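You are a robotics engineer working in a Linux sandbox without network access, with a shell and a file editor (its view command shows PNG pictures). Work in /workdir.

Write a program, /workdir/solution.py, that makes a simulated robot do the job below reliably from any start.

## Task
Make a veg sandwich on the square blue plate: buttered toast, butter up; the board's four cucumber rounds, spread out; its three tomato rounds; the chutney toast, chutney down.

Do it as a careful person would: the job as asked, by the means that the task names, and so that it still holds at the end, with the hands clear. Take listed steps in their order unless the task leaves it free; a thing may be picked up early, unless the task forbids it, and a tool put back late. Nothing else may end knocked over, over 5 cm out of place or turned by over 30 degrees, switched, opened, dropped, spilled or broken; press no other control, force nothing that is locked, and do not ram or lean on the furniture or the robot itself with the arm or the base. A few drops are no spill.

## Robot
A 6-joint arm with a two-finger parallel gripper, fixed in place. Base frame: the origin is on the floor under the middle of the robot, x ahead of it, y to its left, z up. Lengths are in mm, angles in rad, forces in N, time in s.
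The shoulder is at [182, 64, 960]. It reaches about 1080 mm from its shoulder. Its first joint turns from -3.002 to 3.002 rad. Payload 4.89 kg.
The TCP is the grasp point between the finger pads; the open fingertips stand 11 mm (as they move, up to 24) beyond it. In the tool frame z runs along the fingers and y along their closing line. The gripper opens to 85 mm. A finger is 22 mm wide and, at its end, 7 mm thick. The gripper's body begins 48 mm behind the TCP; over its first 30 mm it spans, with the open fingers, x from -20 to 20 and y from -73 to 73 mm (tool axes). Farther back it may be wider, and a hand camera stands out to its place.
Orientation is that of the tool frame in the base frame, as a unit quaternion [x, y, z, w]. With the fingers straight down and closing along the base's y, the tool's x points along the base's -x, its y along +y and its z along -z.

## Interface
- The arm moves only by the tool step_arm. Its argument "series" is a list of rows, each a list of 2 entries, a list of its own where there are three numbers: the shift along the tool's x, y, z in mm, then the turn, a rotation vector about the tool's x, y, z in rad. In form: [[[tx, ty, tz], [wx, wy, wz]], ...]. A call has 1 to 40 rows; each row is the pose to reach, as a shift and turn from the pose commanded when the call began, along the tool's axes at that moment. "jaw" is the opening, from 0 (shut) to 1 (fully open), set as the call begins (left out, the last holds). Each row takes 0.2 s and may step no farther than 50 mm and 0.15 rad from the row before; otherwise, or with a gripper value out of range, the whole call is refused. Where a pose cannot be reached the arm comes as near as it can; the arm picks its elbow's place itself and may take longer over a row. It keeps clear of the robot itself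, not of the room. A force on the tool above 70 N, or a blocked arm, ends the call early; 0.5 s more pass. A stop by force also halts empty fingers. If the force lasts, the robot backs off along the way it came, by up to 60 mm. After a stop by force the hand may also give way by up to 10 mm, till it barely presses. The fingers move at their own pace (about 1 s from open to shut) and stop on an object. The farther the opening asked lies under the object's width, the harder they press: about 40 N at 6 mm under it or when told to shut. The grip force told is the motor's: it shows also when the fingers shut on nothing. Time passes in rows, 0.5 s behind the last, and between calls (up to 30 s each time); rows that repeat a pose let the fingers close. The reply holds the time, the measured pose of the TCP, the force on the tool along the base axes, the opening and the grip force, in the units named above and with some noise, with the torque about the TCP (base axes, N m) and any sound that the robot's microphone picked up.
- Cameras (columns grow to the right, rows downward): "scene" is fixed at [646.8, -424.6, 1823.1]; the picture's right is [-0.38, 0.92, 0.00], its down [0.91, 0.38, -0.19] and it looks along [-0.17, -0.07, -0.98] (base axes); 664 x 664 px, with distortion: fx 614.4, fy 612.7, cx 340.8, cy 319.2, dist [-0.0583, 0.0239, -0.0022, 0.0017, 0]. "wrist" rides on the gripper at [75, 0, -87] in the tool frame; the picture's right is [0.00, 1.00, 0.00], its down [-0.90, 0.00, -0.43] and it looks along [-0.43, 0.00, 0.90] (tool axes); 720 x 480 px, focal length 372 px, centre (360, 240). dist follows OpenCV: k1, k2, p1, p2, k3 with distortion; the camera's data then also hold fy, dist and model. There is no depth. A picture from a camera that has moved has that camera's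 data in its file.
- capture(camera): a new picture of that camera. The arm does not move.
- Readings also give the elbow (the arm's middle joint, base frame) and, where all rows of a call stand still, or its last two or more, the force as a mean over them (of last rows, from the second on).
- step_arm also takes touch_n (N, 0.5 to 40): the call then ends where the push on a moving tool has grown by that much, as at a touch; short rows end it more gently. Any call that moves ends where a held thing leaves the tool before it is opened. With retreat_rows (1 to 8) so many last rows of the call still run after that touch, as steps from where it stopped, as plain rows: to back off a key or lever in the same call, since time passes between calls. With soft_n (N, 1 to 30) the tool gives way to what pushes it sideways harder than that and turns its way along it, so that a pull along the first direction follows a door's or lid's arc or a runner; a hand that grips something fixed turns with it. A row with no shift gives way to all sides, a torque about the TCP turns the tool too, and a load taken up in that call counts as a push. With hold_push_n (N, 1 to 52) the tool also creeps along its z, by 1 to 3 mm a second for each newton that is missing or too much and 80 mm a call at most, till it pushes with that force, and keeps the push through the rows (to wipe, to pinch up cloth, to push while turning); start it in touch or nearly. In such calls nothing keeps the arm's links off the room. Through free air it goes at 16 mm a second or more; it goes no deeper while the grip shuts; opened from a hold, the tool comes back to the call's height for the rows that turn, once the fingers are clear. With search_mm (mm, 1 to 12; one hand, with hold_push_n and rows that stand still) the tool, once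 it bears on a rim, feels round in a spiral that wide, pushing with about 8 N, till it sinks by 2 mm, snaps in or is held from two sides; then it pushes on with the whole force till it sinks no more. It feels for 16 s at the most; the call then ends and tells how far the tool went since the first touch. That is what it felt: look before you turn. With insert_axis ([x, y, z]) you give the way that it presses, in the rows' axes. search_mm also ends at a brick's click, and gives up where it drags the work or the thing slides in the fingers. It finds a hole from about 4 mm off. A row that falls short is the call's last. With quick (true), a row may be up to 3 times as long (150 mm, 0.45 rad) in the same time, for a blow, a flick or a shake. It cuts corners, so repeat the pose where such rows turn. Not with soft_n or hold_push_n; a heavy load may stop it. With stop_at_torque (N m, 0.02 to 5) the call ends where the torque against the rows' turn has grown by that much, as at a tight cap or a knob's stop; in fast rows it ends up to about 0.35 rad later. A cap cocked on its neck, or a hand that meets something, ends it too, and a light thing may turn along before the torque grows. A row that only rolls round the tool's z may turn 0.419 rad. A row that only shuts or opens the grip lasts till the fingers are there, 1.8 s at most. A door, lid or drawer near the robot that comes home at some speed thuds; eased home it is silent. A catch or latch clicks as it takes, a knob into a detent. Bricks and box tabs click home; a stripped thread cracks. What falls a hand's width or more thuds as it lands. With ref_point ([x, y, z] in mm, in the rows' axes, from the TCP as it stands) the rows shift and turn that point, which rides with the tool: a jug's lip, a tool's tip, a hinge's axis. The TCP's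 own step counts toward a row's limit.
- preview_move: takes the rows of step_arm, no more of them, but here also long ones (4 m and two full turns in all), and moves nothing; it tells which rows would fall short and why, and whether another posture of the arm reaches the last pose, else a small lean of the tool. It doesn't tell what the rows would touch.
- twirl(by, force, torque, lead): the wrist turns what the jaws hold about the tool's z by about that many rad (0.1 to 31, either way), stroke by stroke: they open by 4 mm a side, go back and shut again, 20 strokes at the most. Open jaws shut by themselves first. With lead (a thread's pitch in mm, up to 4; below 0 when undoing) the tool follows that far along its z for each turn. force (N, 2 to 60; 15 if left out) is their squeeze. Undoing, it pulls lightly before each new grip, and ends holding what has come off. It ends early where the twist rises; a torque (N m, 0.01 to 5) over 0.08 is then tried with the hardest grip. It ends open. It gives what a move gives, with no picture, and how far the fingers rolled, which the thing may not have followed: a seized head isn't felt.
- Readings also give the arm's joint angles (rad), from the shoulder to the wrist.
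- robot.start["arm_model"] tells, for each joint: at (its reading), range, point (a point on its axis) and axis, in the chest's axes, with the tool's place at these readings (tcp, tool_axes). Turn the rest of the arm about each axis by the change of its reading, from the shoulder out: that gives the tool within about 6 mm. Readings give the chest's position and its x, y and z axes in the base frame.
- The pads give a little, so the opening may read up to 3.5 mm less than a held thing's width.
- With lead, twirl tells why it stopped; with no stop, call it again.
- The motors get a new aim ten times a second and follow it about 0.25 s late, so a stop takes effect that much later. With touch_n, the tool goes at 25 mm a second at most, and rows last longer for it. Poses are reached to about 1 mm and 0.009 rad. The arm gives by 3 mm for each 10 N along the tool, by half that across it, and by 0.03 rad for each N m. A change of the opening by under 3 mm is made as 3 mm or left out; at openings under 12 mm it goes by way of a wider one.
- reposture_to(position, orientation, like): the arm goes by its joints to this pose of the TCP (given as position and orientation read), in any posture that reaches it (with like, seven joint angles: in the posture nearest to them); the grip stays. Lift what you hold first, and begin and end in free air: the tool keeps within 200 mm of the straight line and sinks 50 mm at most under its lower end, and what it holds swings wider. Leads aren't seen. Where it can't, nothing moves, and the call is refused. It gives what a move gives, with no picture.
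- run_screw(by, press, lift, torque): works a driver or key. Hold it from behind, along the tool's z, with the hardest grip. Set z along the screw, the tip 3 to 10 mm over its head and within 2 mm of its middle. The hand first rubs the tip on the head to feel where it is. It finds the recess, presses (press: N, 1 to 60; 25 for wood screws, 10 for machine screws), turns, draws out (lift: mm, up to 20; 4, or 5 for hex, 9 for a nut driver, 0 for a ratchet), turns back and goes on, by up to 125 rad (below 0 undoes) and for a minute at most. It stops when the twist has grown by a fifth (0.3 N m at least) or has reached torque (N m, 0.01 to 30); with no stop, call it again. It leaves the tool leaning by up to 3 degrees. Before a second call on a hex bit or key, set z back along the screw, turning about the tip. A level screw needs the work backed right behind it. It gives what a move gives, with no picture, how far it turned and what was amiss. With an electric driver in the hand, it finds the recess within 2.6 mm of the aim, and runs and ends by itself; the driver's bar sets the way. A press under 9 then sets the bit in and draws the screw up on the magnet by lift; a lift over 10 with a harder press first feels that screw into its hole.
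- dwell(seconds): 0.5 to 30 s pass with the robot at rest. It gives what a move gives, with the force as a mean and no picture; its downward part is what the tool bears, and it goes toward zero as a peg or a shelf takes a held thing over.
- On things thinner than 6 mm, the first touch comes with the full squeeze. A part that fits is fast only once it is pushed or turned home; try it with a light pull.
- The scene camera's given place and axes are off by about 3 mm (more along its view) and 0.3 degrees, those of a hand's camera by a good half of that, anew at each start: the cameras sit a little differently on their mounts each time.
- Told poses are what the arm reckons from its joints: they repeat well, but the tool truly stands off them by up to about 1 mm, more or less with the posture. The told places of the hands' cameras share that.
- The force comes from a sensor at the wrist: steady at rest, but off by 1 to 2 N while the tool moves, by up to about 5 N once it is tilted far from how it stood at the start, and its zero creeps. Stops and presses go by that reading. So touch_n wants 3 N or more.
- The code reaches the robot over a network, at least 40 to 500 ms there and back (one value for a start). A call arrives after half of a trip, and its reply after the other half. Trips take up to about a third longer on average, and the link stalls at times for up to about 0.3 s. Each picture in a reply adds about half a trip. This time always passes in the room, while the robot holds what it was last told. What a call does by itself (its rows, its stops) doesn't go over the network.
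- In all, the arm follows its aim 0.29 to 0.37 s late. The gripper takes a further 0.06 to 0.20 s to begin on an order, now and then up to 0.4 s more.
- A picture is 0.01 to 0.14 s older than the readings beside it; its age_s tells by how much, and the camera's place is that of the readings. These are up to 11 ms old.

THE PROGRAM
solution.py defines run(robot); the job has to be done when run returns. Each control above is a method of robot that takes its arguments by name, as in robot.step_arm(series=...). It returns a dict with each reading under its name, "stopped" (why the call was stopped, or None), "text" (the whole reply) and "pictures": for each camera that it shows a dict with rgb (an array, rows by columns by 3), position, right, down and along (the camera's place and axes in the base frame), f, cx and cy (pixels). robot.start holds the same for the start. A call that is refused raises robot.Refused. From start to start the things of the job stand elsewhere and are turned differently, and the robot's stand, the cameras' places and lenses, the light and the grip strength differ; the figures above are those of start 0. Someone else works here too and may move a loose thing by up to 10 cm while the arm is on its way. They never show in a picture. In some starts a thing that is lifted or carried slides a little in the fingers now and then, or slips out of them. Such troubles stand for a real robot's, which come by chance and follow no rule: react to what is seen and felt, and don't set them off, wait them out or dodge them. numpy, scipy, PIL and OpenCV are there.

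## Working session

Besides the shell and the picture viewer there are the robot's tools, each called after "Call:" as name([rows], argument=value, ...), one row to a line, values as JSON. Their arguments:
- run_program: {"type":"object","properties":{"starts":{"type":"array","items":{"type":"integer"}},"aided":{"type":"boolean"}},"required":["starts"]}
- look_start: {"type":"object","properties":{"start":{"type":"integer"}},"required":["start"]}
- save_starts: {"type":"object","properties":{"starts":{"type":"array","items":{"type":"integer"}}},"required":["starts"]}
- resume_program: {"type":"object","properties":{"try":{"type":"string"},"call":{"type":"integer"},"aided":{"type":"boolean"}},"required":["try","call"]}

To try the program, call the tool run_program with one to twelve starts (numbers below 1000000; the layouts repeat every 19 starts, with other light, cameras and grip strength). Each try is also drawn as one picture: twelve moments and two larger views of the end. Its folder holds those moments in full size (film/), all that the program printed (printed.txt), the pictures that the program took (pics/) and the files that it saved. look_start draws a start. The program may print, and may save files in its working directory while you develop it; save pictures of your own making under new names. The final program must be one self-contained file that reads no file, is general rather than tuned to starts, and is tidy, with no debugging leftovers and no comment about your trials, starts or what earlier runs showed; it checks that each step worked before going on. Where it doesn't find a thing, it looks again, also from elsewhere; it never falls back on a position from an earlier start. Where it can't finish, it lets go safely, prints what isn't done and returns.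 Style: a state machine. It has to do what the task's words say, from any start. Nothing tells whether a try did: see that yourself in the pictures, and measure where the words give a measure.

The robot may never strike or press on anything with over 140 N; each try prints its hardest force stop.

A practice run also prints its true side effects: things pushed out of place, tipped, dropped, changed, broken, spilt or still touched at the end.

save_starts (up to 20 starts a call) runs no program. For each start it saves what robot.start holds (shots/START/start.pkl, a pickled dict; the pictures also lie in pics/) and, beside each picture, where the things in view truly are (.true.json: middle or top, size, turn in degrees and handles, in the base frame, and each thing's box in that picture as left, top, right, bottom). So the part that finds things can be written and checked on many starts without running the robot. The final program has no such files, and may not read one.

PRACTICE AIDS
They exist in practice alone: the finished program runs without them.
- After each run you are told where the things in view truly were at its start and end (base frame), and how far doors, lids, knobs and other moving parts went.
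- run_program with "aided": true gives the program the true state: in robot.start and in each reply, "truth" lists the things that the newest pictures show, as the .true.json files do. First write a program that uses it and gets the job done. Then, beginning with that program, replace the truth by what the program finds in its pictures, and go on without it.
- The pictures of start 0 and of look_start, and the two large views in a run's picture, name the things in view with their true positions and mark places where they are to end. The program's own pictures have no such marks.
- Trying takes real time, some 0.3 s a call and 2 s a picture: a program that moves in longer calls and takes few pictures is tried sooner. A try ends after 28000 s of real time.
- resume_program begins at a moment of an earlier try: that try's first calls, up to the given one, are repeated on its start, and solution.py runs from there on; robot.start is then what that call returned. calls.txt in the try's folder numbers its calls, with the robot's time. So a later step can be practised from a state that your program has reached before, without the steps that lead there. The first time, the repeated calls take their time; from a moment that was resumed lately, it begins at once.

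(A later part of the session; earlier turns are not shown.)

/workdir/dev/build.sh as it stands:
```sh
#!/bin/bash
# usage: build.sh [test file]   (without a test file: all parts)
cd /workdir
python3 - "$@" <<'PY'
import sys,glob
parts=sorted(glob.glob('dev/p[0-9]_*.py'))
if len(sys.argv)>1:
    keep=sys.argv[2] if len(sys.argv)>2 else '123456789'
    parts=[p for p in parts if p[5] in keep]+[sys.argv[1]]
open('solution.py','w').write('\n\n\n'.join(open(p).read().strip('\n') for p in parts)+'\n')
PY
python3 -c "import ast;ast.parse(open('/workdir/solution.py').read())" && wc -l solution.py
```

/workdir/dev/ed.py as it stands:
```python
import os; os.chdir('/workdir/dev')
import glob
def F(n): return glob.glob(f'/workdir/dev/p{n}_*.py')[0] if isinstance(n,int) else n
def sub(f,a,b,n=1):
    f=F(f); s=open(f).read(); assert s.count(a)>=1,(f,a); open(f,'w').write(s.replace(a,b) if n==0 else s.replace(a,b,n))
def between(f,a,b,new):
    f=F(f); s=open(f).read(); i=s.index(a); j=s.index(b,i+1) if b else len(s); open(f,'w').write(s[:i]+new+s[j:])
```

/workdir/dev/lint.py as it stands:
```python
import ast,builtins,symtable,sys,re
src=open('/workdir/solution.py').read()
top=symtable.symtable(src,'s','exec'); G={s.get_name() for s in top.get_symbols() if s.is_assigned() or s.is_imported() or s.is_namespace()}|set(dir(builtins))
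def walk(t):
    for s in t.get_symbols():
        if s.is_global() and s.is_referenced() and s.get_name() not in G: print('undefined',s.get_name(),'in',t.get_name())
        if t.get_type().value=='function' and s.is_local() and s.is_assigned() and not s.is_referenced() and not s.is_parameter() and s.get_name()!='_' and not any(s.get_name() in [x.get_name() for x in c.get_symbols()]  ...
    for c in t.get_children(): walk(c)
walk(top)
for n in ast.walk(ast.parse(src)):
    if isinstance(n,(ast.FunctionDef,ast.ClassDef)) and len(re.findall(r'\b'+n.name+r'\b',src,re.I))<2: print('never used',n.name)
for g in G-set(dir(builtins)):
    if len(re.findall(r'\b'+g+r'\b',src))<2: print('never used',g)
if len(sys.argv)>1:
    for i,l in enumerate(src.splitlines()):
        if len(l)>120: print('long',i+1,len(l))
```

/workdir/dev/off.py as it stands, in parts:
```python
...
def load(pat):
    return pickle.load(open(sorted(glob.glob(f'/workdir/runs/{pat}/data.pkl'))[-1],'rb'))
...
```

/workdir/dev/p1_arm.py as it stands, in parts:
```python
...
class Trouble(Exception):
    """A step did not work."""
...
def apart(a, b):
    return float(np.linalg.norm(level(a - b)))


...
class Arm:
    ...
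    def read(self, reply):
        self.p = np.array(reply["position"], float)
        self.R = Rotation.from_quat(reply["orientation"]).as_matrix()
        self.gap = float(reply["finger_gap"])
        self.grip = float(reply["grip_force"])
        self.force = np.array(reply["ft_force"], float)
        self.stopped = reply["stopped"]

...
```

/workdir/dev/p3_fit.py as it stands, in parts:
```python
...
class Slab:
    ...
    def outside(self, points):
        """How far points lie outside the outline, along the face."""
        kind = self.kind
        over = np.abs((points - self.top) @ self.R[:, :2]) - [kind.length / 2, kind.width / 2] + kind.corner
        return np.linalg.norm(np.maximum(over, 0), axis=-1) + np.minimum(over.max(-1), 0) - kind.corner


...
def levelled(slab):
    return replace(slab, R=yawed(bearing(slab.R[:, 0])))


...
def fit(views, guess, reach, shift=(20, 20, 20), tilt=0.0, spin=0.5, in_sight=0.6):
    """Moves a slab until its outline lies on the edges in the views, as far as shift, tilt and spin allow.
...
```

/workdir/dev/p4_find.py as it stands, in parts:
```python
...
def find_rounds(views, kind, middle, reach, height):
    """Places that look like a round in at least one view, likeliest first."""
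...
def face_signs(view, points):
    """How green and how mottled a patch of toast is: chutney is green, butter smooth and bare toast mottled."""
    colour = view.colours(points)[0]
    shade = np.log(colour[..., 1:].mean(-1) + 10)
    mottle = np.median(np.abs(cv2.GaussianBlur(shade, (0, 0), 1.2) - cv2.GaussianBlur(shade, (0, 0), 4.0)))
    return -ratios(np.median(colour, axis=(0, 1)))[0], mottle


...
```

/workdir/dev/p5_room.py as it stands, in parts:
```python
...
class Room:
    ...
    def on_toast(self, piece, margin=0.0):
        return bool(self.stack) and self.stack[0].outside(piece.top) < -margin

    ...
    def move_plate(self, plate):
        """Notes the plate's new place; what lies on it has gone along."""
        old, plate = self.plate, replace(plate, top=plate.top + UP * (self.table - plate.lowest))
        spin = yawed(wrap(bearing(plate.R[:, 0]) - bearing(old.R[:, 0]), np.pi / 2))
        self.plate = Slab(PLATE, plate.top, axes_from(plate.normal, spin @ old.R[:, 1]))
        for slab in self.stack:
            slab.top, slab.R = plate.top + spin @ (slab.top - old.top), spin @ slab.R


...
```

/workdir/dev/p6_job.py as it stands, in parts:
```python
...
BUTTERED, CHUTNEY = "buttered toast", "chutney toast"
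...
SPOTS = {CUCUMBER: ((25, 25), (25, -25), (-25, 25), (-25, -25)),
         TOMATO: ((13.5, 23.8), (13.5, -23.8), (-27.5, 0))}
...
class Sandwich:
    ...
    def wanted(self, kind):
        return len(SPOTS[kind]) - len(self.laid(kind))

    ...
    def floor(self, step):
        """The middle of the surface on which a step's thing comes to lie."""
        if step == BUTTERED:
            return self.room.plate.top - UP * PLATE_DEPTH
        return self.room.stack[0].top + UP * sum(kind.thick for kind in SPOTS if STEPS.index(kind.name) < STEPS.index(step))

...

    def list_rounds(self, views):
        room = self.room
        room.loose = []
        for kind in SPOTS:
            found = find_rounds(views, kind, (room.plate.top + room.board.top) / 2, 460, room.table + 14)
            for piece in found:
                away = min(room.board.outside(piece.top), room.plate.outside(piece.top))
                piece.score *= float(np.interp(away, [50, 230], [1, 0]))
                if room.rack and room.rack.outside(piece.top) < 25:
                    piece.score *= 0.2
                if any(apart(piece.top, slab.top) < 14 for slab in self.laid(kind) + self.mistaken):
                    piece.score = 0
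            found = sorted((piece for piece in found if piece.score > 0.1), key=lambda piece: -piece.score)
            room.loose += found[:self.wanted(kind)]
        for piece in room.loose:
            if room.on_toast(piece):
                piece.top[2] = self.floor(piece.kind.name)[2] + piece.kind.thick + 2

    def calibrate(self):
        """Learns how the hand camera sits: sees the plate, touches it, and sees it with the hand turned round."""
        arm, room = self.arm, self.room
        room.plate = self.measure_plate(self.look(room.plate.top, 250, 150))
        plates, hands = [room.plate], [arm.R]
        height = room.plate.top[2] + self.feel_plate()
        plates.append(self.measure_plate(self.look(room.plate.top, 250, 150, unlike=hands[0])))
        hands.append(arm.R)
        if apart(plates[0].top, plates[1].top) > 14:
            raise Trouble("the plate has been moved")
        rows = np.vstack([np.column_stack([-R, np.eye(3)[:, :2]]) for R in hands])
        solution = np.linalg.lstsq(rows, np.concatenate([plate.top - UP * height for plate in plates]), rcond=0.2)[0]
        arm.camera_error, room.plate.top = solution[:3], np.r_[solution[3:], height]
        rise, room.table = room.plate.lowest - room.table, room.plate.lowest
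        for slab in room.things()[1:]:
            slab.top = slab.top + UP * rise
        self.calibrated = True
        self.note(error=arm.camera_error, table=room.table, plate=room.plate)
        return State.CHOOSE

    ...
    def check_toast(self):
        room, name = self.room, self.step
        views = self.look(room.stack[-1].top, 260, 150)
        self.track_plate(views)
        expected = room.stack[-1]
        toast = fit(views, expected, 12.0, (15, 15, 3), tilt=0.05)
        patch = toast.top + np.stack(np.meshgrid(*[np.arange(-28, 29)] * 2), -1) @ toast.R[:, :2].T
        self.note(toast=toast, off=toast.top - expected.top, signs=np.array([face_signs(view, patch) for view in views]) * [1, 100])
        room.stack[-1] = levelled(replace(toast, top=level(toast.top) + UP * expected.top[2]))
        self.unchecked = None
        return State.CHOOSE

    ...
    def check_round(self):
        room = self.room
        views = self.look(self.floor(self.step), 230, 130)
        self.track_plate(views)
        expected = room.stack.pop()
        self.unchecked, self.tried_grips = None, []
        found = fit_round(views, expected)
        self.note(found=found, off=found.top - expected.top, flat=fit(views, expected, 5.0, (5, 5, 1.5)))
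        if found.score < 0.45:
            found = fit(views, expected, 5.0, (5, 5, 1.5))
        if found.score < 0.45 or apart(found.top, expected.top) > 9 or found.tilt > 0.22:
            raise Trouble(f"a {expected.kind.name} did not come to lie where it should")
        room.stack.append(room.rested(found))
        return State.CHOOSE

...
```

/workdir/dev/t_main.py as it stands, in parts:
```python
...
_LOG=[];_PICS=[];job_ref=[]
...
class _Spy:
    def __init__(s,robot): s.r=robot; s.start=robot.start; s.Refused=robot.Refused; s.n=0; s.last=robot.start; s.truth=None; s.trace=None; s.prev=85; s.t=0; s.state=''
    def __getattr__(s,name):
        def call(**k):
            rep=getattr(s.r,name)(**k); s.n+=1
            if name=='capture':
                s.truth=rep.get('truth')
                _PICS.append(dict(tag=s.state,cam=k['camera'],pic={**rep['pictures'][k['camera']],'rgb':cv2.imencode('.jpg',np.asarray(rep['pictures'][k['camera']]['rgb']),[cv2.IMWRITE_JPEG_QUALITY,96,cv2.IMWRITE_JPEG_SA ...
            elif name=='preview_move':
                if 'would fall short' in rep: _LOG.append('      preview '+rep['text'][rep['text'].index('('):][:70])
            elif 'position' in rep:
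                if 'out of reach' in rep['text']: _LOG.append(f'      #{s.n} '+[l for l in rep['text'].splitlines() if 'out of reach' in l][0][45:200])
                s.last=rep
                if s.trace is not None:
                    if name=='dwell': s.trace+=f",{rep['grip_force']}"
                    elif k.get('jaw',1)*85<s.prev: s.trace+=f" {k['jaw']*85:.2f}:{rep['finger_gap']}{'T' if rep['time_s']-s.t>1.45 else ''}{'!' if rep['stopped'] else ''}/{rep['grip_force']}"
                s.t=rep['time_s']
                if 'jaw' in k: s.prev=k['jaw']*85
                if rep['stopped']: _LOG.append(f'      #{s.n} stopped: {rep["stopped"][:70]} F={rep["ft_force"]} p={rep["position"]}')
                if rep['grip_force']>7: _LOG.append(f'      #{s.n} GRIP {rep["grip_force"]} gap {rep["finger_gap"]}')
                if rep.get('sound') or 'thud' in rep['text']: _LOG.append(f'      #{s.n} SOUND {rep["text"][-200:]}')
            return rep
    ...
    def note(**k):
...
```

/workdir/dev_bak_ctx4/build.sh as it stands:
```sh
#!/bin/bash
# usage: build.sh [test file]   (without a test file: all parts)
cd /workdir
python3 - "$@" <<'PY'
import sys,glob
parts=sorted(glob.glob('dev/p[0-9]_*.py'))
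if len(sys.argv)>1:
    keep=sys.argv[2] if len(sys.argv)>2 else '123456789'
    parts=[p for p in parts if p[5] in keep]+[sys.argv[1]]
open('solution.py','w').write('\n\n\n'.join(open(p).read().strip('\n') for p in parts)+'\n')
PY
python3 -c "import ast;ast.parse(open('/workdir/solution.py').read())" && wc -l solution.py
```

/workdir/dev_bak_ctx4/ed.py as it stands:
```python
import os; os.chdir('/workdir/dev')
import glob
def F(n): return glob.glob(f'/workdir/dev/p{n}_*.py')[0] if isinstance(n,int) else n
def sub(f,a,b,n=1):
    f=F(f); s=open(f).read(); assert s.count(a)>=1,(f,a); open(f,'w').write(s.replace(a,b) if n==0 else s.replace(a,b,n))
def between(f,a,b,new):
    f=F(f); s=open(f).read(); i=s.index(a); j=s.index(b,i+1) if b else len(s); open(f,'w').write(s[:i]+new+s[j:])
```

```bash
cd /workdir && python3 - <<'EOF'
exec(open('/workdir/dev/ed.py').read())
between(6,'''        patch = toast.top + np.stack(np.meshgrid(*[np.arange(-28, 29)] * 2), -1)''','''        room.stack[-1] = levelled(replace(toast''','''        green, mottle = lying_signs(views, toast)
        self.note(toast=toast, off=toast.top - expected.top, green=green, mottle=mottle * 100)
        if toast.score < 0.5 or toast.tilt > 0.15 or apart(toast.top, expected.top) > 22:
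            raise Trouble(f"the {name} did not come to lie where it should")
        if mottle > 0.011 if name == BUTTERED else green > 0.06:
            raise Trouble(f"the {name} lies the wrong way up")
''')
s=open(F(4)).read().rstrip('\n')+'''


def lying_signs(views, toast):
    """The signs of a toast's upper face, each from the view that shows it least."""
    patch = toast.top + np.stack(np.meshgrid(*[np.arange(-28, 29)] * 2), -1) @ toast.R[:, :2].T
    return np.min([face_signs(view, patch) for view in views], axis=0)
'''
open(F(4),'w').write(s)
sub(6,'''        if found.score < 0.45 or apart(found.top, expected.top) > 9 or found.tilt > 0.22:
''','''        if found.score < 0.45 or apart(found.top, expected.top) > 9 or found.tilt > 0.22:
            room.loose.append(found)
''')
sub(6,'''        if found.score < 0.45:
            found = fit(views, expected, 5.0, (5, 5, 1.5))
''','''        if found.score < 0.45:
            found = max(found, fit(views, expected, 5.0, (5, 5, 1.5)), key=lambda slab: slab.score)
''')
between(6,'    def list_rounds(self, views):','    def calibrate(self):','''    def list_rounds(self, views):
        """Notes the rounds still to be laid: those on and by the board, and those gone astray on the way."""
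        room = self.room
        strays, room.loose = [piece for piece in room.loose if room.on_toast(piece) and piece.score > 0.3], []
        for kind in SPOTS:
            found = find_rounds(views, kind, (room.plate.top + room.board.top) / 2, 460, room.table + 14)
            for piece in found:
                away = min(room.board.outside(piece.top), room.plate.outside(piece.top))
                piece.score *= float(np.interp(away, [50, 230], [1, 0]))
                if room.rack and room.rack.outside(piece.top) < 25:
                    piece.score *= 0.2
                if any(apart(piece.top, slab.top) < 14 for slab in room.stack + strays if slab.kind is kind):
                    piece.score = 0
                if room.on_toast(piece):
                    piece.top[2] = self.floor(kind.name)[2] + kind.thick + 2
            found = [piece for piece in strays if piece.kind is kind] + sorted(found, key=lambda piece: -piece.score)
            found = [piece for piece in found
                     if piece.score > 0.1 and all(apart(piece.top, slab.top) > 14 for slab in self.mistaken)]
            room.loose += found[:self.wanted(kind)]

''')
sub(5,'''        for slab in self.stack:
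            slab.top, slab.R''','''        for slab in self.stack + [piece for piece in self.loose if self.on_toast(piece)]:
            slab.top, slab.R''')
sub('/workdir/dev/t_main.py','''                s.truth=rep.get('truth')
''','''                s.truth=rep.get('truth')
                for t in s.truth or []:
                    if 'centre' in t:
                        key=t['name']; c=np.array(t['centre'],float); old=s.seen.get(key); s.seen[key]=c
                        if old is not None and np.linalg.norm(c-old)>6 and not (job_ref[0].hold and np.linalg.norm(c-s.last['position'])<70) and not job_ref[0].unchecked: _LOG.append(f'      ~ moved {key} {np.round(c-old).tolist()}')
''')
sub('/workdir/dev/t_main.py',"s.state=''","s.state=''; s.seen={}")
EOF
python3 - <<'EOF'
exec(open('/workdir/dev/off.py').read())
D=load('027_start42')
print([t['name'] for t in D[3]['truth']])
EOF
```

```text
['buttered toast', 'cucumber round', 'cucumber round', 'cucumber round', 'cucumber round', 'tomato round', 'tomato round', 'tomato round', 'chutney toast', 'square blue plate', 'block of soft butter', 'pale wooden board', 'steel butter dish', 'steel bowl of green chutney', 'bread slice', 'bread slice']
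```

```bash
cd /workdir && python3 - <<'EOF'
exec(open('/workdir/dev/ed.py').read())
sub('/workdir/dev/t_main.py','''old=s.seen.get(key); s.seen[key]=c
                        if old is not None and np.linalg.norm(c-old)>6 and''','''olds=s.seen.setdefault(key,[]); old=min(olds,key=lambda o:np.linalg.norm(c-o),default=None); new=old is None or np.linalg.norm(c-old)>6
                        if new: olds.append(c)
                        if new and old is not None and len(_PICS)>8 and''')
EOF
dev/build.sh dev/t_main.py && python3 dev/lint.py
```

```text
1631 solution.py
unused side in hide_hand
unused starts in fit_round
unused best in find_boxes
unused soft in find_rounds
unused patch in lying_signs
unused around in leaning
unused gap in finger_points
unused y in finger_points
unused back in finger_points
unused fingers in plan_release
never used __getattr__
never used _time
never used optimize
```

Call:
run_program(starts=[42,56,40,47,55,51,57,58,60,62,63,65], aided=true)

```text
start 42: the program ran to its end; ended at 767 s after 543 calls; force stops 0; side effects: none; picture: runs/028_start42/film.png
truly, at the start (base frame, mm): buttered toast middle [230.0, -463.0, 816.0], turned 179.0 degrees; cucumber round middle [886.0, -371.0, 763.0], turned 71.0 degrees; cucumber round middle [705.0, -530.0, 775.0], turned 68.0 degrees; cucumber round middle [517.0, -556.0, 763.0], turned -54.0 degrees; cucumber round middle [440.0, -396.0, 764.0], turned -133.0 degrees; tomato round middle [836.0, -558.0, 776.0], turned -75.0 degrees; tomato round middle [705.0, -368.0, 764.0], turned 127.0 degrees; tomato round middle [547.0, -472.0, 775.0], turned -42.0 degrees; chutney toast middle [229.0, -519.0, 816.0], turned 179.0 degrees; square blue plate middle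 [409.0, -467.0, 769.0], turned 86.0 degrees; steel chutney spoon middle [179.0, -738.0, 766.0], turned 84.0 degrees; toast rack middle [230.0, -491.0, 784.0], turned 179.0 degrees; bread slice middle [332.0, -738.0, 786.0]; bread slice middle [330.0, -741.0, 773.0]; plate of spare bread middle [330.0, -740.0, 769.0], turned 40.0 degrees; boiled potato slice middle [152.0, -948.0, 767.0], turned 83.0 degrees
truly, at the end (base frame, mm): buttered toast middle [409.0, -501.0, 771.0], turned -3.0 degrees; chutney toast middle [407.0, -502.0, 799.0], turned 177.0 degrees; square blue plate middle [407.0, -501.0, 764.0], turned 86.0 degrees; block of soft butter middle [539.0, -715.0, 777.0]; steel butter dish middle [540.0, -715.0, 767.0], turned 0.0 degrees; bread slice middle [332.0, -738.0, 786.0]; bread slice middle [330.0, -741.0, 773.0]; plate of spare bread middle [330.0, -740.0, 769.0], turned 40.0 degrees; toast rack middle [230.0, -491.0, 784.0], turned 179.0 degrees; pale wooden board middle [695.0, -495.0, 766.0], turned -180.0 degrees; steel bowl of green chutney middle [700.0, -672.0, 782.0], turned 0.0 degrees; steel chutney spoon middle [179.0, -738.0, 766.0], turned 84.0 degrees
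troubles: []

start 56: the program ran to its end; ended at 605 s after 492 calls; force stops 0; side effects: none; picture: runs/028_start56/film.png
truly, at the start (base frame, mm): buttered toast middle [167.0, -555.0, 816.0], turned -172.0 degrees; cucumber round middle [720.0, -534.0, 775.0], turned 20.0 degrees; cucumber round middle [468.0, -488.0, 763.0], turned -149.0 degrees; cucumber round middle [651.0, -493.0, 763.0], turned 20.0 degrees; cucumber round middle [532.0, -558.0, 775.0], turned 49.0 degrees; tomato round middle [421.0, -674.0, 764.0], turned 76.0 degrees; tomato round middle [642.0, -569.0, 776.0], turned 13.0 degrees; tomato round middle [794.0, -539.0, 774.0], turned -134.0 degrees; chutney toast middle [175.0, -611.0, 816.0], turned -172.0 degrees; square blue plate middle [350.0, -558.0, 764.0], turned -96.0 degrees; toast rack middle [171.0, -583.0, 784.0], turned -172.0 degrees; steel chutney spoon middle [129.0, -838.0, 766.0], turned 84.0 degrees; bread slice middle [282.0, -838.0, 786.0]; bread slice middle [280.0, -841.0, 773.0]; plate of spare bread middle [280.0, -840.0, 769.0], turned 40.0 degrees
truly, at the end (base frame, mm): buttered toast middle [348.0, -558.0, 771.0], turned -6.0 degrees; chutney toast middle [350.0, -554.0, 799.0], turned -96.0 degrees; square blue plate middle [350.0, -558.0, 764.0], turned -96.0 degrees; pale wooden board middle [645.0, -595.0, 766.0], turned -180.0 degrees; toast rack middle [171.0, -583.0, 784.0], turned -172.0 degrees; block of soft butter middle [489.0, -815.0, 777.0]; steel butter dish middle [490.0, -815.0, 767.0], turned 0.0 degrees; steel bowl of green chutney middle [650.0, -772.0, 782.0], turned 0.0 degrees; bread slice middle [282.0, -838.0, 786.0]; bread slice middle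 [280.0, -841.0, 773.0]; plate of spare bread middle [280.0, -840.0, 769.0], turned 40.0 degrees
troubles: []

start 40: the program ran to its end; ended at 716 s after 520 calls; force stops 0; side effects: none; picture: runs/028_start40/film.png
truly, at the start (base frame, mm): buttered toast middle [146.0, -524.0, 816.0], turned 161.0 degrees; cucumber round middle [739.0, -468.0, 775.0], turned 122.0 degrees; cucumber round middle [500.0, -493.0, 775.0], turned 114.0 degrees; cucumber round middle [640.0, -437.0, 763.0], turned 149.0 degrees; cucumber round middle [381.0, -627.0, 769.0], turned -11.0 degrees; tomato round middle [726.0, -599.0, 776.0], turned 92.0 degrees; tomato round middle [529.0, -626.0, 775.0], turned 172.0 degrees; tomato round middle [400.0, -438.0, 764.0], turned 171.0 degrees; chutney toast middle [128.0, -577.0, 816.0], turned 161.0 degrees; square blue plate middle [337.0, -529.0, 764.0], turned 172.0 degrees; toast rack middle [137.0, -550.0, 784.0], turned 161.0 degrees; steel chutney spoon middle [79.0, -788.0, 766.0], turned 84.0 degrees
truly, at the end (base frame, mm): buttered toast middle [339.0, -527.0, 771.0], turned -8.0 degrees; chutney toast middle [341.0, -527.0, 799.0], turned 172.0 degrees; square blue plate middle [337.0, -529.0, 764.0], turned 172.0 degrees; block of soft butter middle [439.0, -765.0, 777.0]; steel butter dish middle [440.0, -765.0, 767.0], turned 0.0 degrees; pale wooden board middle [601.0, -541.0, 766.0], turned -179.0 degrees; bread slice middle [232.0, -788.0, 786.0]; toast rack middle [137.0, -550.0, 784.0], turned 161.0 degrees; steel bowl of green chutney middle [600.0, -722.0, 782.0], turned 0.0 degrees; bread slice middle [230.0, -791.0, 773.0]; plate of spare bread middle [230.0, -790.0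, 769.0], turned 40.0 degrees; steel chutney spoon middle [79.0, -788.0, 766.0], turned 84.0 degrees
troubles: []

start 47: the program ran to its end; ended at 877 s after 582 calls; force stops 0; side effects: none; picture: runs/028_start47/film.png
truly, at the start (base frame, mm): buttered toast middle [196.0, -531.0, 816.0], turned 180.0 degrees; cucumber round middle [762.0, -480.0, 775.0], turned -120.0 degrees; cucumber round middle [659.0, -559.0, 775.0], turned 11.0 degrees; cucumber round middle [455.0, -630.0, 763.0], turned 125.0 degrees; cucumber round middle [579.0, -425.0, 763.0], turned 18.0 degrees; tomato round middle [749.0, -615.0, 776.0], turned 43.0 degrees; tomato round middle [643.0, -630.0, 774.0], turned 59.0 degrees; tomato round middle [562.0, -555.0, 776.0], turned -117.0 degrees; chutney toast middle [195.0, -587.0, 816.0], turned 180.0 degrees; square blue plate middle [386.0, -533.0, 764.0], turned -118.0 degrees; toast rack middle [195.0, -559.0, 784.0], turned 180.0 degrees; bread slice middle [282.0, -788.0, 786.0]; steel chutney spoon middle [129.0, -788.0, 766.0], turned 84.0 degrees; bread slice middle [280.0, -791.0, 773.0]; plate of spare bread middle [280.0, -790.0, 769.0], turned 40.0 degrees; block of soft butter middle [489.0, -765.0, 777.0]
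truly, at the end (base frame, mm): buttered toast middle [375.0, -504.0, 771.0], turned 62.0 degrees; chutney toast middle [371.0, -505.0, 799.0], turned -118.0 degrees; square blue plate middle [375.0, -505.0, 764.0], turned -118.0 degrees; pale wooden board middle [645.0, -545.0, 766.0], turned -180.0 degrees; toast rack middle [195.0, -559.0, 784.0], turned 180.0 degrees; block of soft butter middle [489.0, -765.0, 777.0]; steel butter dish middle [490.0, -765.0, 767.0], turned 0.0 degrees; steel bowl of green chutney middle [650.0, -722.0, 782.0], turned 0.0 degrees; bread slice middle [282.0, -788.0, 786.0]; bread slice middle [280.0, -791.0, 773.0]; plate of spare bread middle [280.0, -790.0, 769.0], turned 40.0 degrees
troubles: ['the plate has been moved']

start 55: the program ran to its end; ended at 762 s after 506 calls; force stops 0; side effects: none; picture: runs/028_start55/film.png
truly, at the start (base frame, mm): buttered toast middle [251.0, -459.0, 816.0], turned 153.0 degrees; cucumber round middle [825.0, -426.0, 775.0], turned 20.0 degrees; cucumber round middle [570.0, -447.0, 775.0], turned -179.0 degrees; cucumber round middle [387.0, -389.0, 769.0], turned 2.0 degrees; cucumber round middle [645.0, -439.0, 775.0], turned -123.0 degrees; tomato round middle [807.0, -547.0, 776.0], turned 59.0 degrees; tomato round middle [725.0, -566.0, 776.0], turned -127.0 degrees; tomato round middle [547.0, -516.0, 775.0], turned -138.0 degrees; chutney toast middle [225.0, -509.0, 816.0], turned 153.0 degrees; square blue plate middle [418.0, -474.0, 764.0], turned 27.0 degrees
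truly, at the end (base frame, mm): buttered toast middle [419.0, -475.0, 771.0], turned -64.0 degrees; chutney toast middle [417.0, -474.0, 799.0], turned 116.0 degrees; square blue plate middle [418.0, -474.0, 764.0], turned 27.0 degrees; toast rack middle [238.0, -484.0, 784.0], turned 153.0 degrees; bread slice middle [332.0, -738.0, 786.0]; bread slice middle [330.0, -741.0, 773.0]; plate of spare bread middle [330.0, -740.0, 769.0], turned 40.0 degrees; steel chutney spoon middle [179.0, -738.0, 766.0], turned 84.0 degrees; block of soft butter middle [539.0, -715.0, 777.0]; steel butter dish middle [540.0, -715.0, 767.0], turned 0.0 degrees; pale wooden board middle [695.0, -495.0, 766.0], turned -180.0 degrees
troubles: []

start 51: the program ran to its end; ended at 749 s after 518 calls; force stops 0; side effects: none; picture: runs/028_start51/film.png
truly, at the start (base frame, mm): buttered toast middle [636.0, 508.0, 816.0], turned 9.0 degrees; cucumber round middle [42.0, 467.0, 775.0], turned 162.0 degrees; cucumber round middle [245.0, 589.0, 775.0], turned -156.0 degrees; cucumber round middle [220.0, 515.0, 775.0], turned -110.0 degrees; cucumber round middle [338.0, 462.0, 763.0], turned 12.0 degrees; tomato round middle [108.0, 551.0, 776.0], turned 153.0 degrees; tomato round middle [8.0, 618.0, 775.0], turned -83.0 degrees; tomato round middle [241.0, 432.0, 764.0], turned -5.0 degrees; chutney toast middle [627.0, 563.0, 816.0], turned 9.0 degrees; square blue plate middle [430.0, 547.0, 764.0], turned 3.0 degrees; pale wooden board middle [155.0, 545.0, 766.0], turned 0.0 degrees; steel bowl of green chutney middle [150.0, 722.0, 782.0], turned 180.0 degrees; brass bowl middle [-73.0, 600.0, 780.0], turned 0.0 degrees; small steel dip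 bowl middle [-100.0, 712.0, 778.0], turned 180.0 degrees; block of soft butter middle [311.0, 765.0, 777.0]; steel butter dish middle [310.0, 765.0, 767.0], turned -180.0 degrees
truly, at the end (base frame, mm): buttered toast middle [427.0, 547.0, 771.0], turned -177.0 degrees; chutney toast middle [429.0, 545.0, 799.0], turned 3.0 degrees; square blue plate middle [430.0, 548.0, 764.0], turned 3.0 degrees; pale wooden board middle [155.0, 545.0, 766.0], turned 0.0 degrees; block of soft butter middle [311.0, 765.0, 777.0]; steel butter dish middle [310.0, 765.0, 767.0], turned -180.0 degrees; steel bowl of green chutney middle [150.0, 722.0, 782.0], turned 180.0 degrees; bread slice middle [518.0, 788.0, 786.0]; bread slice middle [520.0, 791.0, 773.0]; plate of spare bread middle [520.0, 790.0, 769.0], turned -140.0 degrees; toast rack middle [631.0, 536.0, 784.0], turned 9.0 degrees; steel chutney spoon middle [671.0, 788.0, 766.0], turned -96.0 degrees
troubles: []

start 57: the program ran to its end; ended at 703 s after 508 calls; force stops 0; side effects: none; picture: runs/028_start57/film.png
truly, at the start (base frame, mm): buttered toast middle [231.0, -554.0, 816.0], turned -174.0 degrees; cucumber round middle [874.0, -503.0, 763.0], turned 37.0 degrees; cucumber round middle [570.0, -659.0, 775.0], turned 8.0 degrees; cucumber round middle [590.0, -513.0, 775.0], turned -154.0 degrees; cucumber round middle [535.0, -586.0, 774.0], turned 45.0 degrees; tomato round middle [835.0, -681.0, 773.0], turned -154.0 degrees; tomato round middle [695.0, -632.0, 776.0], turned -84.0 degrees; tomato round middle [505.0, -504.0, 769.0], turned 113.0 degrees; chutney toast middle [236.0, -610.0, 816.0], turned -174.0 degrees; square blue plate middle [444.0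, -601.0, 764.0], turned -174.0 degrees; toast rack middle [233.0, -582.0, 784.0], turned -174.0 degrees; pale wooden board middle [695.0, -595.0, 766.0], turned -180.0 degrees; bread slice middle [332.0, -838.0, 786.0]; block of soft butter middle [539.0, -815.0, 777.0]; bread slice middle [330.0, -841.0, 773.0]; steel butter dish middle [540.0, -815.0, 767.0], turned 0.0 degrees
truly, at the end (base frame, mm): buttered toast middle [441.0, -603.0, 771.0], turned 6.0 degrees; chutney toast middle [444.0, -602.0, 799.0], turned -173.0 degrees; square blue plate middle [444.0, -602.0, 764.0], turned -174.0 degrees; toast rack middle [233.0, -582.0, 784.0], turned -174.0 degrees; bread slice middle [332.0, -838.0, 786.0]; bread slice middle [330.0, -841.0, 773.0]; plate of spare bread middle [330.0, -840.0, 769.0], turned 40.0 degrees; block of soft butter middle [539.0, -815.0, 777.0]; steel butter dish middle [540.0, -815.0, 767.0], turned 0.0 degrees; steel chutney spoon middle [179.0, -838.0, 766.0], turned 84.0 degrees; pale wooden board middle [695.0, -595.0, 766.0], turned -180.0 degrees; steel bowl of green chutney middle [700.0, -772.0, 782.0], turned 0.0 degrees; cucumber slice middle [371.0, -1051.0, 766.0], turned -114.0 degrees
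troubles: []

start 58: the program ran to its end; ended at 540 s after 490 calls; force stops 0; side effects: none; picture: runs/028_start58/film.png
truly, at the start (base frame, mm): buttered toast middle [333.0, -634.0, 816.0], turned -178.0 degrees; cucumber round middle [772.0, -556.0, 775.0], turned -111.0 degrees; cucumber round middle [592.0, -663.0, 774.0], turned 89.0 degrees; cucumber round middle [511.0, -555.0, 769.0], turned -122.0 degrees; cucumber round middle [620.0, -547.0, 773.0], turned 96.0 degrees; tomato round middle [823.0, -721.0, 774.0], turned 20.0 degrees; tomato round middle [753.0, -672.0, 776.0], turned -85.0 degrees; tomato round middle [686.0, -635.0, 776.0], turned 175.0 degrees; chutney toast middle [335.0, -690.0, 816.0], turned -178.0 degrees; square blue plate middle [499.0, -641.0, 764.0], turned 179.0 degrees
truly, at the end (base frame, mm): chutney toast middle [499.0, -641.0, 799.0], turned 179.0 degrees; square blue plate middle [499.0, -641.0, 764.0], turned 179.0 degrees; toast rack middle [334.0, -662.0, 784.0], turned -178.0 degrees; bread slice middle [382.0, -888.0, 786.0]; bread slice middle [380.0, -891.0, 773.0]; plate of spare bread middle [380.0, -890.0, 769.0], turned 40.0 degrees; block of soft butter middle [589.0, -865.0, 777.0]; steel butter dish middle [590.0, -865.0, 767.0], turned 0.0 degrees; steel chutney spoon middle [229.0, -888.0, 766.0], turned 84.0 degrees; pale wooden board middle [754.0, -635.0, 766.0], turned 179.0 degrees; steel bowl of green chutney middle [750.0, -822.0, 782.0], turned 0.0 degrees
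troubles: []

start 60: the program ran to its end; ended at 719 s after 521 calls; force stops 0; side effects: none; picture: runs/028_start60/film.png
truly, at the start (base frame, mm): buttered toast middle [118.0, -464.0, 816.0], turned 176.0 degrees; cucumber round middle [729.0, -430.0, 775.0], turned -128.0 degrees; cucumber round middle [542.0, -550.0, 775.0], turned 63.0 degrees; cucumber round middle [537.0, -431.0, 775.0], turned 10.0 degrees; cucumber round middle [446.0, -458.0, 774.0], turned 171.0 degrees; tomato round middle [642.0, -534.0, 776.0], turned 163.0 degrees; tomato round middle [418.0, -545.0, 764.0], turned 170.0 degrees; tomato round middle [736.0, -574.0, 776.0], turned 88.0 degrees; chutney toast middle [114.0, -520.0, 816.0], turned 176.0 degrees; square blue plate middle [296.0, -468.0, 764.0], turned 2.0 degrees
truly, at the end (base frame, mm): buttered toast middle [297.0, -470.0, 771.0], turned -88.0 degrees; chutney toast middle [296.0, -469.0, 799.0], turned 92.0 degrees; square blue plate middle [297.0, -469.0, 764.0], turned 2.0 degrees; toast rack middle [116.0, -492.0, 784.0], turned 176.0 degrees; bread slice middle [232.0, -738.0, 786.0]; bread slice middle [230.0, -741.0, 773.0]; steel chutney spoon middle [79.0, -738.0, 766.0], turned 84.0 degrees; plate of spare bread middle [230.0, -740.0, 769.0], turned 40.0 degrees; block of soft butter middle [439.0, -715.0, 777.0]; steel butter dish middle [440.0, -715.0, 767.0], turned 0.0 degrees
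troubles: []

start 62: the program ran to its end; ended at 612 s after 496 calls; force stops 0; side effects: none; picture: runs/028_start62/film.png
truly, at the start (base frame, mm): buttered toast middle [285.0, -417.0, 816.0], turned 177.0 degrees; cucumber round middle [590.0, -386.0, 763.0], turned -15.0 degrees; cucumber round middle [612.0, -563.0, 775.0], turned -85.0 degrees; cucumber round middle [505.0, -404.0, 768.0], turned 120.0 degrees; cucumber round middle [720.0, -565.0, 775.0], turned 60.0 degrees; tomato round middle [686.0, -461.0, 776.0], turned 74.0 degrees; tomato round middle [774.0, -375.0, 764.0], turned -64.0 degrees; tomato round middle [542.0, -563.0, 773.0], turned 130.0 degrees; chutney toast middle [282.0, -473.0, 816.0], turned 177.0 degrees; square blue plate middle [431.0, -501.0, 764.0], turned -179.0 degrees; toast rack middle [283.0, -445.0, 784.0], turned 177.0 degrees
truly, at the end (base frame, mm): buttered toast middle [430.0, -501.0, 771.0], turned 1.0 degrees; chutney toast middle [432.0, -502.0, 799.0], turned -179.0 degrees; square blue plate middle [431.0, -501.0, 764.0], turned -179.0 degrees; toast rack middle [283.0, -445.0, 784.0], turned 177.0 degrees; bread slice middle [332.0, -738.0, 786.0]; bread slice middle [330.0, -741.0, 773.0]; plate of spare bread middle [330.0, -740.0, 769.0], turned 40.0 degrees; block of soft butter middle [539.0, -715.0, 777.0]; steel chutney spoon middle [179.0, -738.0, 766.0], turned 84.0 degrees; steel butter dish middle [540.0, -715.0, 767.0], turned 0.0 degrees; pale wooden board middle [695.0, -495.0, 766.0], turned -180.0 degrees; steel bowl of green chutney middle [700.0, -672.0, 782.0], turned 0.0 degrees; cucumber slice middle [371.0, -951.0, 766.0], turned -114.0 degrees
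troubles: []

start 63: the program ran to its end; ended at 558 s after 510 calls; force stops 0; side effects: none; picture: runs/028_start63/film.png
truly, at the start (base frame, mm): buttered toast middle [220.0, -507.0, 816.0], turned 175.0 degrees; cucumber round middle [559.0, -621.0, 775.0], turned -178.0 degrees; cucumber round middle [483.0, -631.0, 772.0], turned -25.0 degrees; cucumber round middle [477.0, -509.0, 774.0], turned -109.0 degrees; cucumber round middle [261.0, -430.0, 763.0], turned 115.0 degrees; tomato round middle [776.0, -624.0, 774.0], turned 78.0 degrees; tomato round middle [543.0, -557.0, 776.0], turned 52.0 degrees; tomato round middle [439.0, -436.0, 764.0], turned -88.0 degrees; chutney toast middle [215.0, -563.0, 816.0], turned 175.0 degrees; square blue plate middle [390.0, -555.0, 764.0], turned -180.0 degrees; toast rack middle [218.0, -535.0, 784.0], turned 175.0 degrees; steel chutney spoon middle [129.0, -788.0, 766.0], turned 84.0 degrees; bread slice middle [282.0, -788.0, 786.0]; bread slice middle [280.0, -791.0, 773.0]; plate of spare bread middle [280.0, -790.0, 769.0], turned 40.0 degrees
truly, at the end (base frame, mm): buttered toast middle [392.0, -554.0, 771.0], turned 0.0 degrees; chutney toast middle [391.0, -553.0, 799.0], turned 180.0 degrees; square blue plate middle [390.0, -555.0, 764.0], turned -180.0 degrees; block of soft butter middle [489.0, -765.0, 777.0]; steel butter dish middle [490.0, -765.0, 767.0], turned 0.0 degrees; pale wooden board middle [637.0, -542.0, 766.0], turned -179.0 degrees; bread slice middle [282.0, -788.0, 786.0]; toast rack middle [218.0, -535.0, 784.0], turned 175.0 degrees; bread slice middle [280.0, -791.0, 773.0]; steel bowl of green chutney middle [650.0, -722.0, 782.0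], turned 0.0 degrees; plate of spare bread middle [280.0, -790.0, 769.0], turned 40.0 degrees; steel chutney spoon middle [129.0, -788.0, 766.0], turned 84.0 degrees
troubles: []

start 65: the program ran to its end; ended at 629 s after 535 calls; force stops 0; side effects: none; picture: runs/028_start65/film.png
truly, at the start (base frame, mm): buttered toast middle [316.0, -424.0, 816.0], turned 174.0 degrees; cucumber round middle [892.0, -432.0, 775.0], turned 89.0 degrees; cucumber round middle [551.0, -411.0, 768.0], turned 80.0 degrees; cucumber round middle [436.0, -375.0, 763.0], turned 154.0 degrees; cucumber round middle [686.0, -450.0, 775.0], turned 20.0 degrees; tomato round middle [778.0, -455.0, 776.0], turned 113.0 degrees; tomato round middle [856.0, -568.0, 776.0], turned 73.0 degrees; tomato round middle [697.0, -384.0, 764.0], turned -85.0 degrees; chutney toast middle [310.0, -480.0, 816.0], turned 174.0 degrees; square blue plate middle [500.0, -504.0, 764.0], turned -179.0 degrees; toast rack middle [313.0, -452.0, 784.0], turned 174.0 degrees; steel chutney spoon middle [229.0, -738.0, 766.0], turned 84.0 degrees; bread slice middle [382.0, -738.0, 786.0]; bread slice middle [380.0, -741.0, 773.0]
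truly, at the end (base frame, mm): buttered toast middle [502.0, -505.0, 771.0], turned 1.0 degrees; chutney toast middle [502.0, -506.0, 799.0], turned -178.0 degrees; square blue plate middle [500.0, -504.0, 764.0], turned -179.0 degrees; toast rack middle [313.0, -452.0, 784.0], turned 174.0 degrees; bread slice middle [382.0, -738.0, 786.0]; bread slice middle [380.0, -741.0, 773.0]; plate of spare bread middle [380.0, -740.0, 769.0], turned 40.0 degrees; block of soft butter middle [589.0, -715.0, 777.0]; steel butter dish middle [590.0, -715.0, 767.0], turned 0.0 degrees; steel chutney spoon middle [229.0, -738.0, 766.0], turned 84.0 degrees; pale wooden board middle [745.0, -495.0, 766.0], turned -180.0 degrees; steel bowl of green chutney middle [750.0, -672.0, 782.0], turned 0.0 degrees; cucumber slice middle [421.0, -951.0, 766.0], turned -114.0 degrees
troubles: []
```

```bash
cd /workdir
cd runs && grep -H "~ moved\|SOUND\|GRIP\|TROUBLE" 028_*/log.txt | cut -c1-150 | head -40; echo; python3 - <<'EOF'
import glob,re,numpy as np
for f in sorted(glob.glob('/workdir/runs/028_*/log.txt')):
    s=open(f).read()
    sl=[np.array(eval(m)) for m in re.findall(r'slid=(\[[^\]]*\])',s)]
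    off=[np.array(eval(m)) for m in re.findall(r'found=.*? off=(\[[^\]]*\])',s)]
    sc=[float(m) for m in re.findall(r'found=\S+ \S+ \S+ t\d+ y\S+ s([\d.]+)',s)]
    print(f[14:25],'slid',[int(round(np.hypot(a[0],a[2]))) for a in sl],'off',[int(round(np.hypot(*a[:2]))) for a in off],'score min',min(sc) if sc else None)
EOF
```

```text
028_start42/log.txt:      #40 GRIP 21.7 gap 6.8
028_start42/log.txt:      #41 GRIP 21.8 gap 6.8
028_start42/log.txt:      #42 GRIP 22.1 gap 6.8
028_start42/log.txt:      ~ moved square blue plate [-2.0, -34.0, -5.0]
028_start47/log.txt:      ~ moved square blue plate [-11.0, 28.0, 0.0]
028_start47/log.txt:  !! TROUBLE the plate has been moved
028_start51/log.txt:      ~ moved brass bowl [-11.0, 4.0, 0.0]
028_start56/log.txt:      ~ moved boiled potato slice [9.0, -6.0, 7.0]
028_start57/log.txt:      ~ moved boiled potato slice [9.0, -6.0, 7.0]
028_start57/log.txt:      ~ moved boiled potato slice [-60.0, -16.0, 0.0]
028_start57/log.txt:      ~ moved boiled potato slice [41.0, -30.0, -6.0]
028_start58/log.txt:      ~ moved boiled potato slice [-9.0, 6.0, -7.0]
028_start65/log.txt:      ~ moved boiled potato slice [9.0, -6.0, 7.0]

028_start40 slid [1, 2, 1, 1, 1, 1, 0] off [2, 2, 1, 1, 1, 1, 1] score min 0.65
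028_start42 slid [0, 0, 0, 1, 0, 0, 11] off [1, 1, 1, 1, 1, 0, 1] score min 0.81
028_start47 slid [1, 1, 0, 0, 0, 13, 0] off [2, 1, 0, 1, 1, 1, 1] score min 0.68
028_start51 slid [1, 1, 1, 0, 0, 1, 6] off [1, 0, 1, 1, 1, 1, 0] score min 0.02
028_start55 slid [1, 1, 0, 1, 0, 0, 6] off [1, 1, 1, 1, 1, 0, 0] score min 0.06
028_start56 slid [1, 0, 1, 0, 1, 1, 2] off [1, 1, 0, 1, 1, 1, 1] score min 0.17
028_start57 slid [0, 1, 5, 0, 0, 0, 0] off [0, 1, 4, 2, 0, 0, 3] score min 0.19
028_start58 slid [1, 4, 1, 0, 0, 0, 5] off [0, 2, 1, 1, 1, 1, 8] score min 0.56
028_start60 slid [0, 0, 1, 7, 0, 1, 0] off [1, 1, 2, 1, 1, 1, 1] score min 0.81
028_start62 slid [1, 0, 0, 1, 0, 1, 0] off [1, 0, 0, 1, 1, 2, 1] score min 0.01
028_start63 slid [2, 0, 0, 1, 0, 4, 0] off [1, 0, 0, 2, 2, 2, 0] score min 0.65
028_start65 slid [0, 1, 6, 1, 0, 2, 1] off [1, 2, 1, 1, 1, 1, 0] score min 0.67
```

View /workdir/runs/028_start55/film.png

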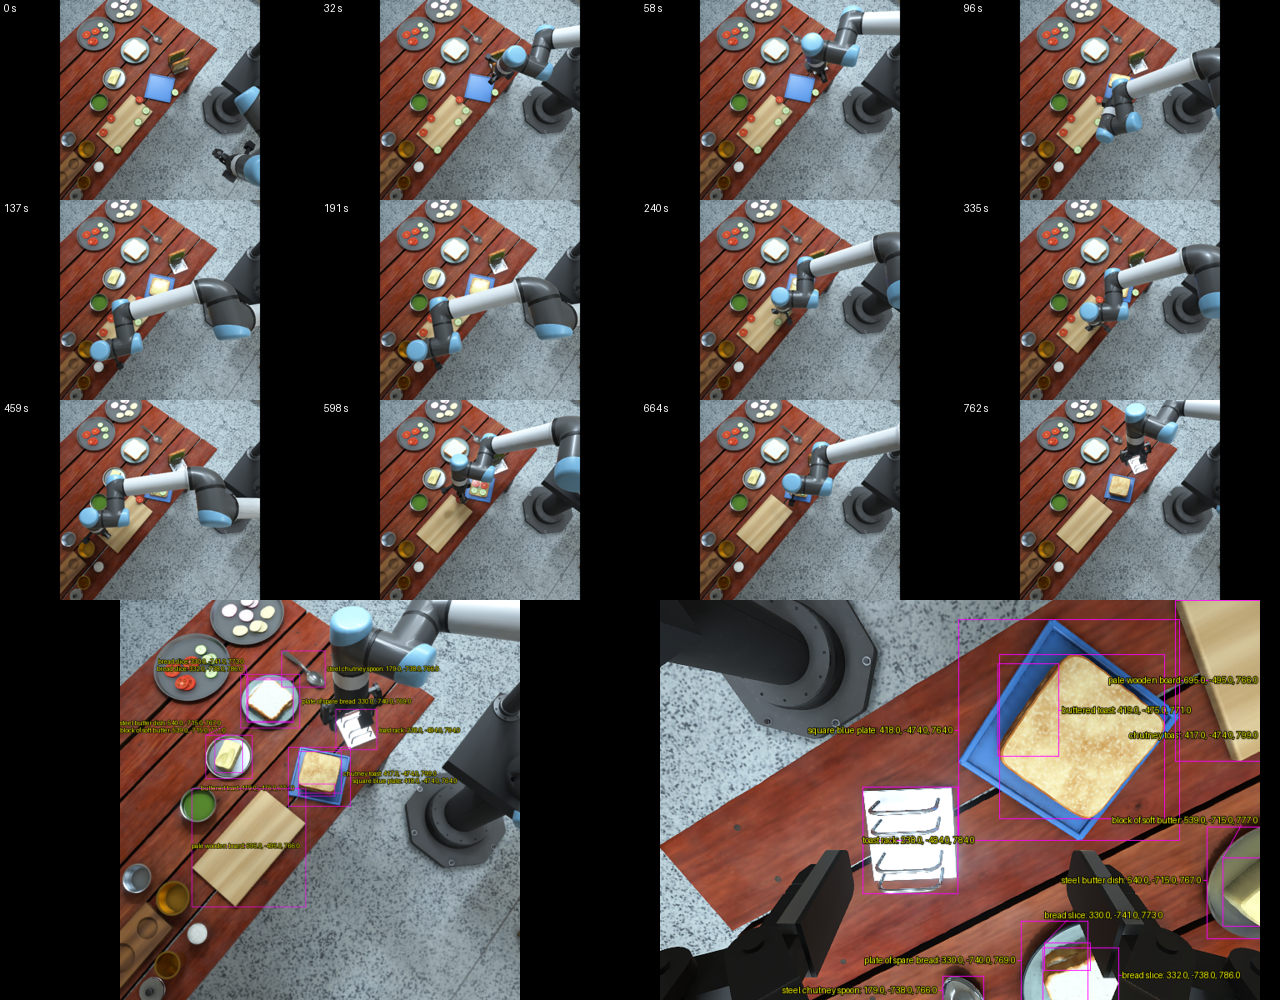

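```bash
cd /workdir/runs && for s in 42 47 58; do echo == $s; python3 - $s <<'EOF'
import sys,re,numpy as np
L=open(f'/workdir/runs/028_start{sys.argv[1]}/log.txt').read().splitlines()
for i,l in enumerate(L):
    m=re.search(r'slid=(\[[^\]]*\])',l)
    if m and np.linalg.norm(eval(m[1]))>4.5 and 'tomat' in l:
        for k in L[i-6:i+5]: print(k[:250])
EOF
done; echo; grep -h "found=" 028_*/log.txt | grep -E "found=\S+ \S+ \S+ t[0-9]+ y\S+ s0\.[0-4]" | cut -c1-260
```

```text
== 42
    piece=tomat[546.6, -473.6, 776.3] t32 y3 s0.96  <err [-0.4, -1.6, 1.3] t31 y-42>
    rested=tomat[546.6, -473.6, 774.5] t32 y3 s0.96  <err [-0.4, -1.6, -0.5] t31 y-42>
    seen=tomat[546.9, -473.4, 774.7] t32 y3 s0.90 moved=[0.24, 0.21, 0.15] rim=[-4.0, 0.0, 20.16] normal=[0.1, -0.0, -0.99]  <err [-0.1, -1.4, -0.3] t31 y-42>
    pinch True 44.50:44.4/0.1 43.95:44.4/0.1 43.70:43.6/0.4 43.58:44.0/0.3 43.46:44.0/0.3 43.34:44.0/0.2 43.22:43.2/0.5
    gap=43.20 grip=0.50 lean=25.78 held=tomat[-4.3, 0.0, 19.4] t174 y177 s0.00
#484 lay_round (pic 62)
    seen=tomat[409.5, -463.5, 829.0] t6 y-80 s0.72 slid=[10.88, 0.55, 0.93] grip=0.10  <err [-0.5, -0.5, -2.0] t5 y-121>
    plate=plate[407.0, -501.8, 764.4] t0 y-3 s1.00  <err [0.0, -0.8, 0.4] t0 y86>
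#492 check_round (pic 63)
    plate=plate[406.9, -501.9, 764.4] t0 y-4 s0.99  <err [-0.1, -0.9, 0.4] t0 y86>
    found=tomat[410.3, -473.7, 790.0] t0 y-1 s0.99 off=[0.36, 0.56, 1.18] flat=tomat[410.5, -473.5, 789.1] t0 y-1 s0.99  <err [0.3, -0.7, 1.0] t0 y30>  <err [0.5, -0.5, 0.1] t0 y30>
== 47
    piece=tomat[641.9, -630.2, 775.2] t27 y5 s0.92  <err [-1.1, -0.2, 1.2] t27 y59>
    rested=tomat[641.9, -630.2, 773.7] t27 y5 s0.92  <err [-1.1, -0.2, -0.3] t27 y59>
    seen=tomat[643.1, -631.0, 773.2] t27 y5 s0.86 moved=[1.21, -0.79, -0.41] rim=[4.0, 0.0, 19.16] normal=[-0.23, -0.0, -0.97]  <err [0.1, -1.0, -0.8] t27 y59>
    pinch True 43.55:44.0T/0.0 43.30:43.3T/0.4 43.18:43.3T/0.2 43.06:43.3T/0.1 42.94:43.3T/0.1 42.82:43.3T/0.1 42.70:42.8/0.8
    gap=42.80 grip=1.10 lean=17.19 held=tomat[4.2, 0.0, 19.5] t167 y114 s0.00
#468 lay_round (pic 62)
    seen=tomat[377.7, -544.4, 831.9] t8 y-9 s0.82 slid=[-12.79, -0.37, 1.0] grip=0.70  <err [-1.3, 1.6, 0.9] t4 y41>
    plate=plate[374.2, -503.7, 764.6] t0 y62 s1.00  <err [-0.8, 1.3, 0.6] t0 y-118>
#476 check_round (pic 63)
    plate=plate[374.2, -503.9, 764.6] t0 y62 s1.00  <err [-0.8, 1.1, 0.6] t0 y-118>
    found=tomat[376.3, -530.7, 790.6] t0 y-0 s0.96 off=[0.95, 0.42, 1.48] flat=tomat[375.8, -530.6, 789.2] t0 y0 s0.92  <err [0.3, 1.3, 1.6] t0 y11>  <err [-0.2, 1.4, 0.2] t0 y11>
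== 58
    piece=tomat[823.6, -720.7, 775.9] t26 y0 s0.93  <err [0.6, 1.3, 1.9] t27 y21>
    rested=tomat[823.6, -720.7, 773.3] t26 y0 s0.93  <err [0.6, 1.3, -0.7] t27 y21>
    seen=tomat[823.6, -719.5, 773.9] t26 y0 s0.41 moved=[-0.04, 1.25, 0.62] rim=[6.0, -0.0, 20.16] normal=[-0.9, -0.03, -0.44]  <err [0.6, 2.5, -0.1] t27 y21>
    pinch True 45.60:46.1/0.0 45.35:45.1/0.1 44.65:45.1/0.2 44.40:43.9/0.1 43.45:43.2/0.1 42.75:43.2/0.1 42.50:42.5/0.9
    gap=42.70 grip=1.00 lean=42.97 held=tomat[5.8, 0.1, 19.9] t116 y107 s0.00
#429 lay_round (pic 57)
    seen=tomat[501.6, -608.6, 827.3] t31 y-30 s0.74 slid=[4.78, -0.17, 0.56] grip=0.70  <err [0.6, 7.4, -1.7] t30 y-9>
    plate=plate[499.7, -640.6, 764.3] t0 y89 s0.91  <err [0.7, 0.4, 0.3] t0 y179>
#437 check_round (pic 58)
    plate=plate[499.5, -641.0, 764.3] t0 y90 s0.98  <err [0.5, 0.0, 0.3] t0 y179>
    found=tomat[502.1, -621.2, 790.3] t0 y0 s0.90 off=[0.02, -8.17, 1.55] flat=tomat[501.6, -611.1, 788.7] t0 y0 s0.20  <err [0.1, 0.8, 1.3] t0 y-9>  <err [-0.4, 10.9, -0.3] t0 y-9>

    found=tomat[450.8, 561.1, 787.0] t15 y0 s0.02 off=[0.68, 0.53, -1.75] flat=tomat[451.2, 562.0, 788.7] t0 y-0 s0.79  <err [-0.2, 0.1, -2.0] t0 y162>  <err [0.2, 1.0, -0.3] t0 y162>
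    found=tomat[418.6, -502.2, 789.6] t33 y1 s0.06 off=[-1.23, -0.09, -0.19] flat=tomat[417.6, -501.9, 789.4] t0 y0 s0.81  <err [1.6, -1.2, 0.6] t0 y36>  <err [0.6, -0.9, 0.4] t0 y36>
    found=tomat[322.6, -567.4, 788.7] t9 y-1 s0.17 off=[-0.6, 1.18, -0.15] flat=tomat[322.8, -568.2, 788.7] t0 y-0 s0.73  <err [0.6, 0.6, -0.3] t0 y76>  <err [0.8, -0.2, -0.3] t0 y76>
    found=tomat[421.2, -619.0, 788.5] t22 y1 s0.19 off=[0.19, -0.03, -0.93] flat=tomat[419.6, -618.9, 789.5] t0 y-0 s0.95  <err [2.2, -0.0, -0.5] t0 y-76>  <err [0.6, 0.1, 0.5] t0 y-76>
    found=tomat[407.4, -514.3, 789.1] t28 y3 s0.01 off=[1.85, -1.37, 0.08] flat=tomat[407.2, -515.3, 788.8] t0 y0 s0.84  <err [0.4, 1.7, 0.1] t0 y84>  <err [0.2, 0.7, -0.2] t0 y84>
```

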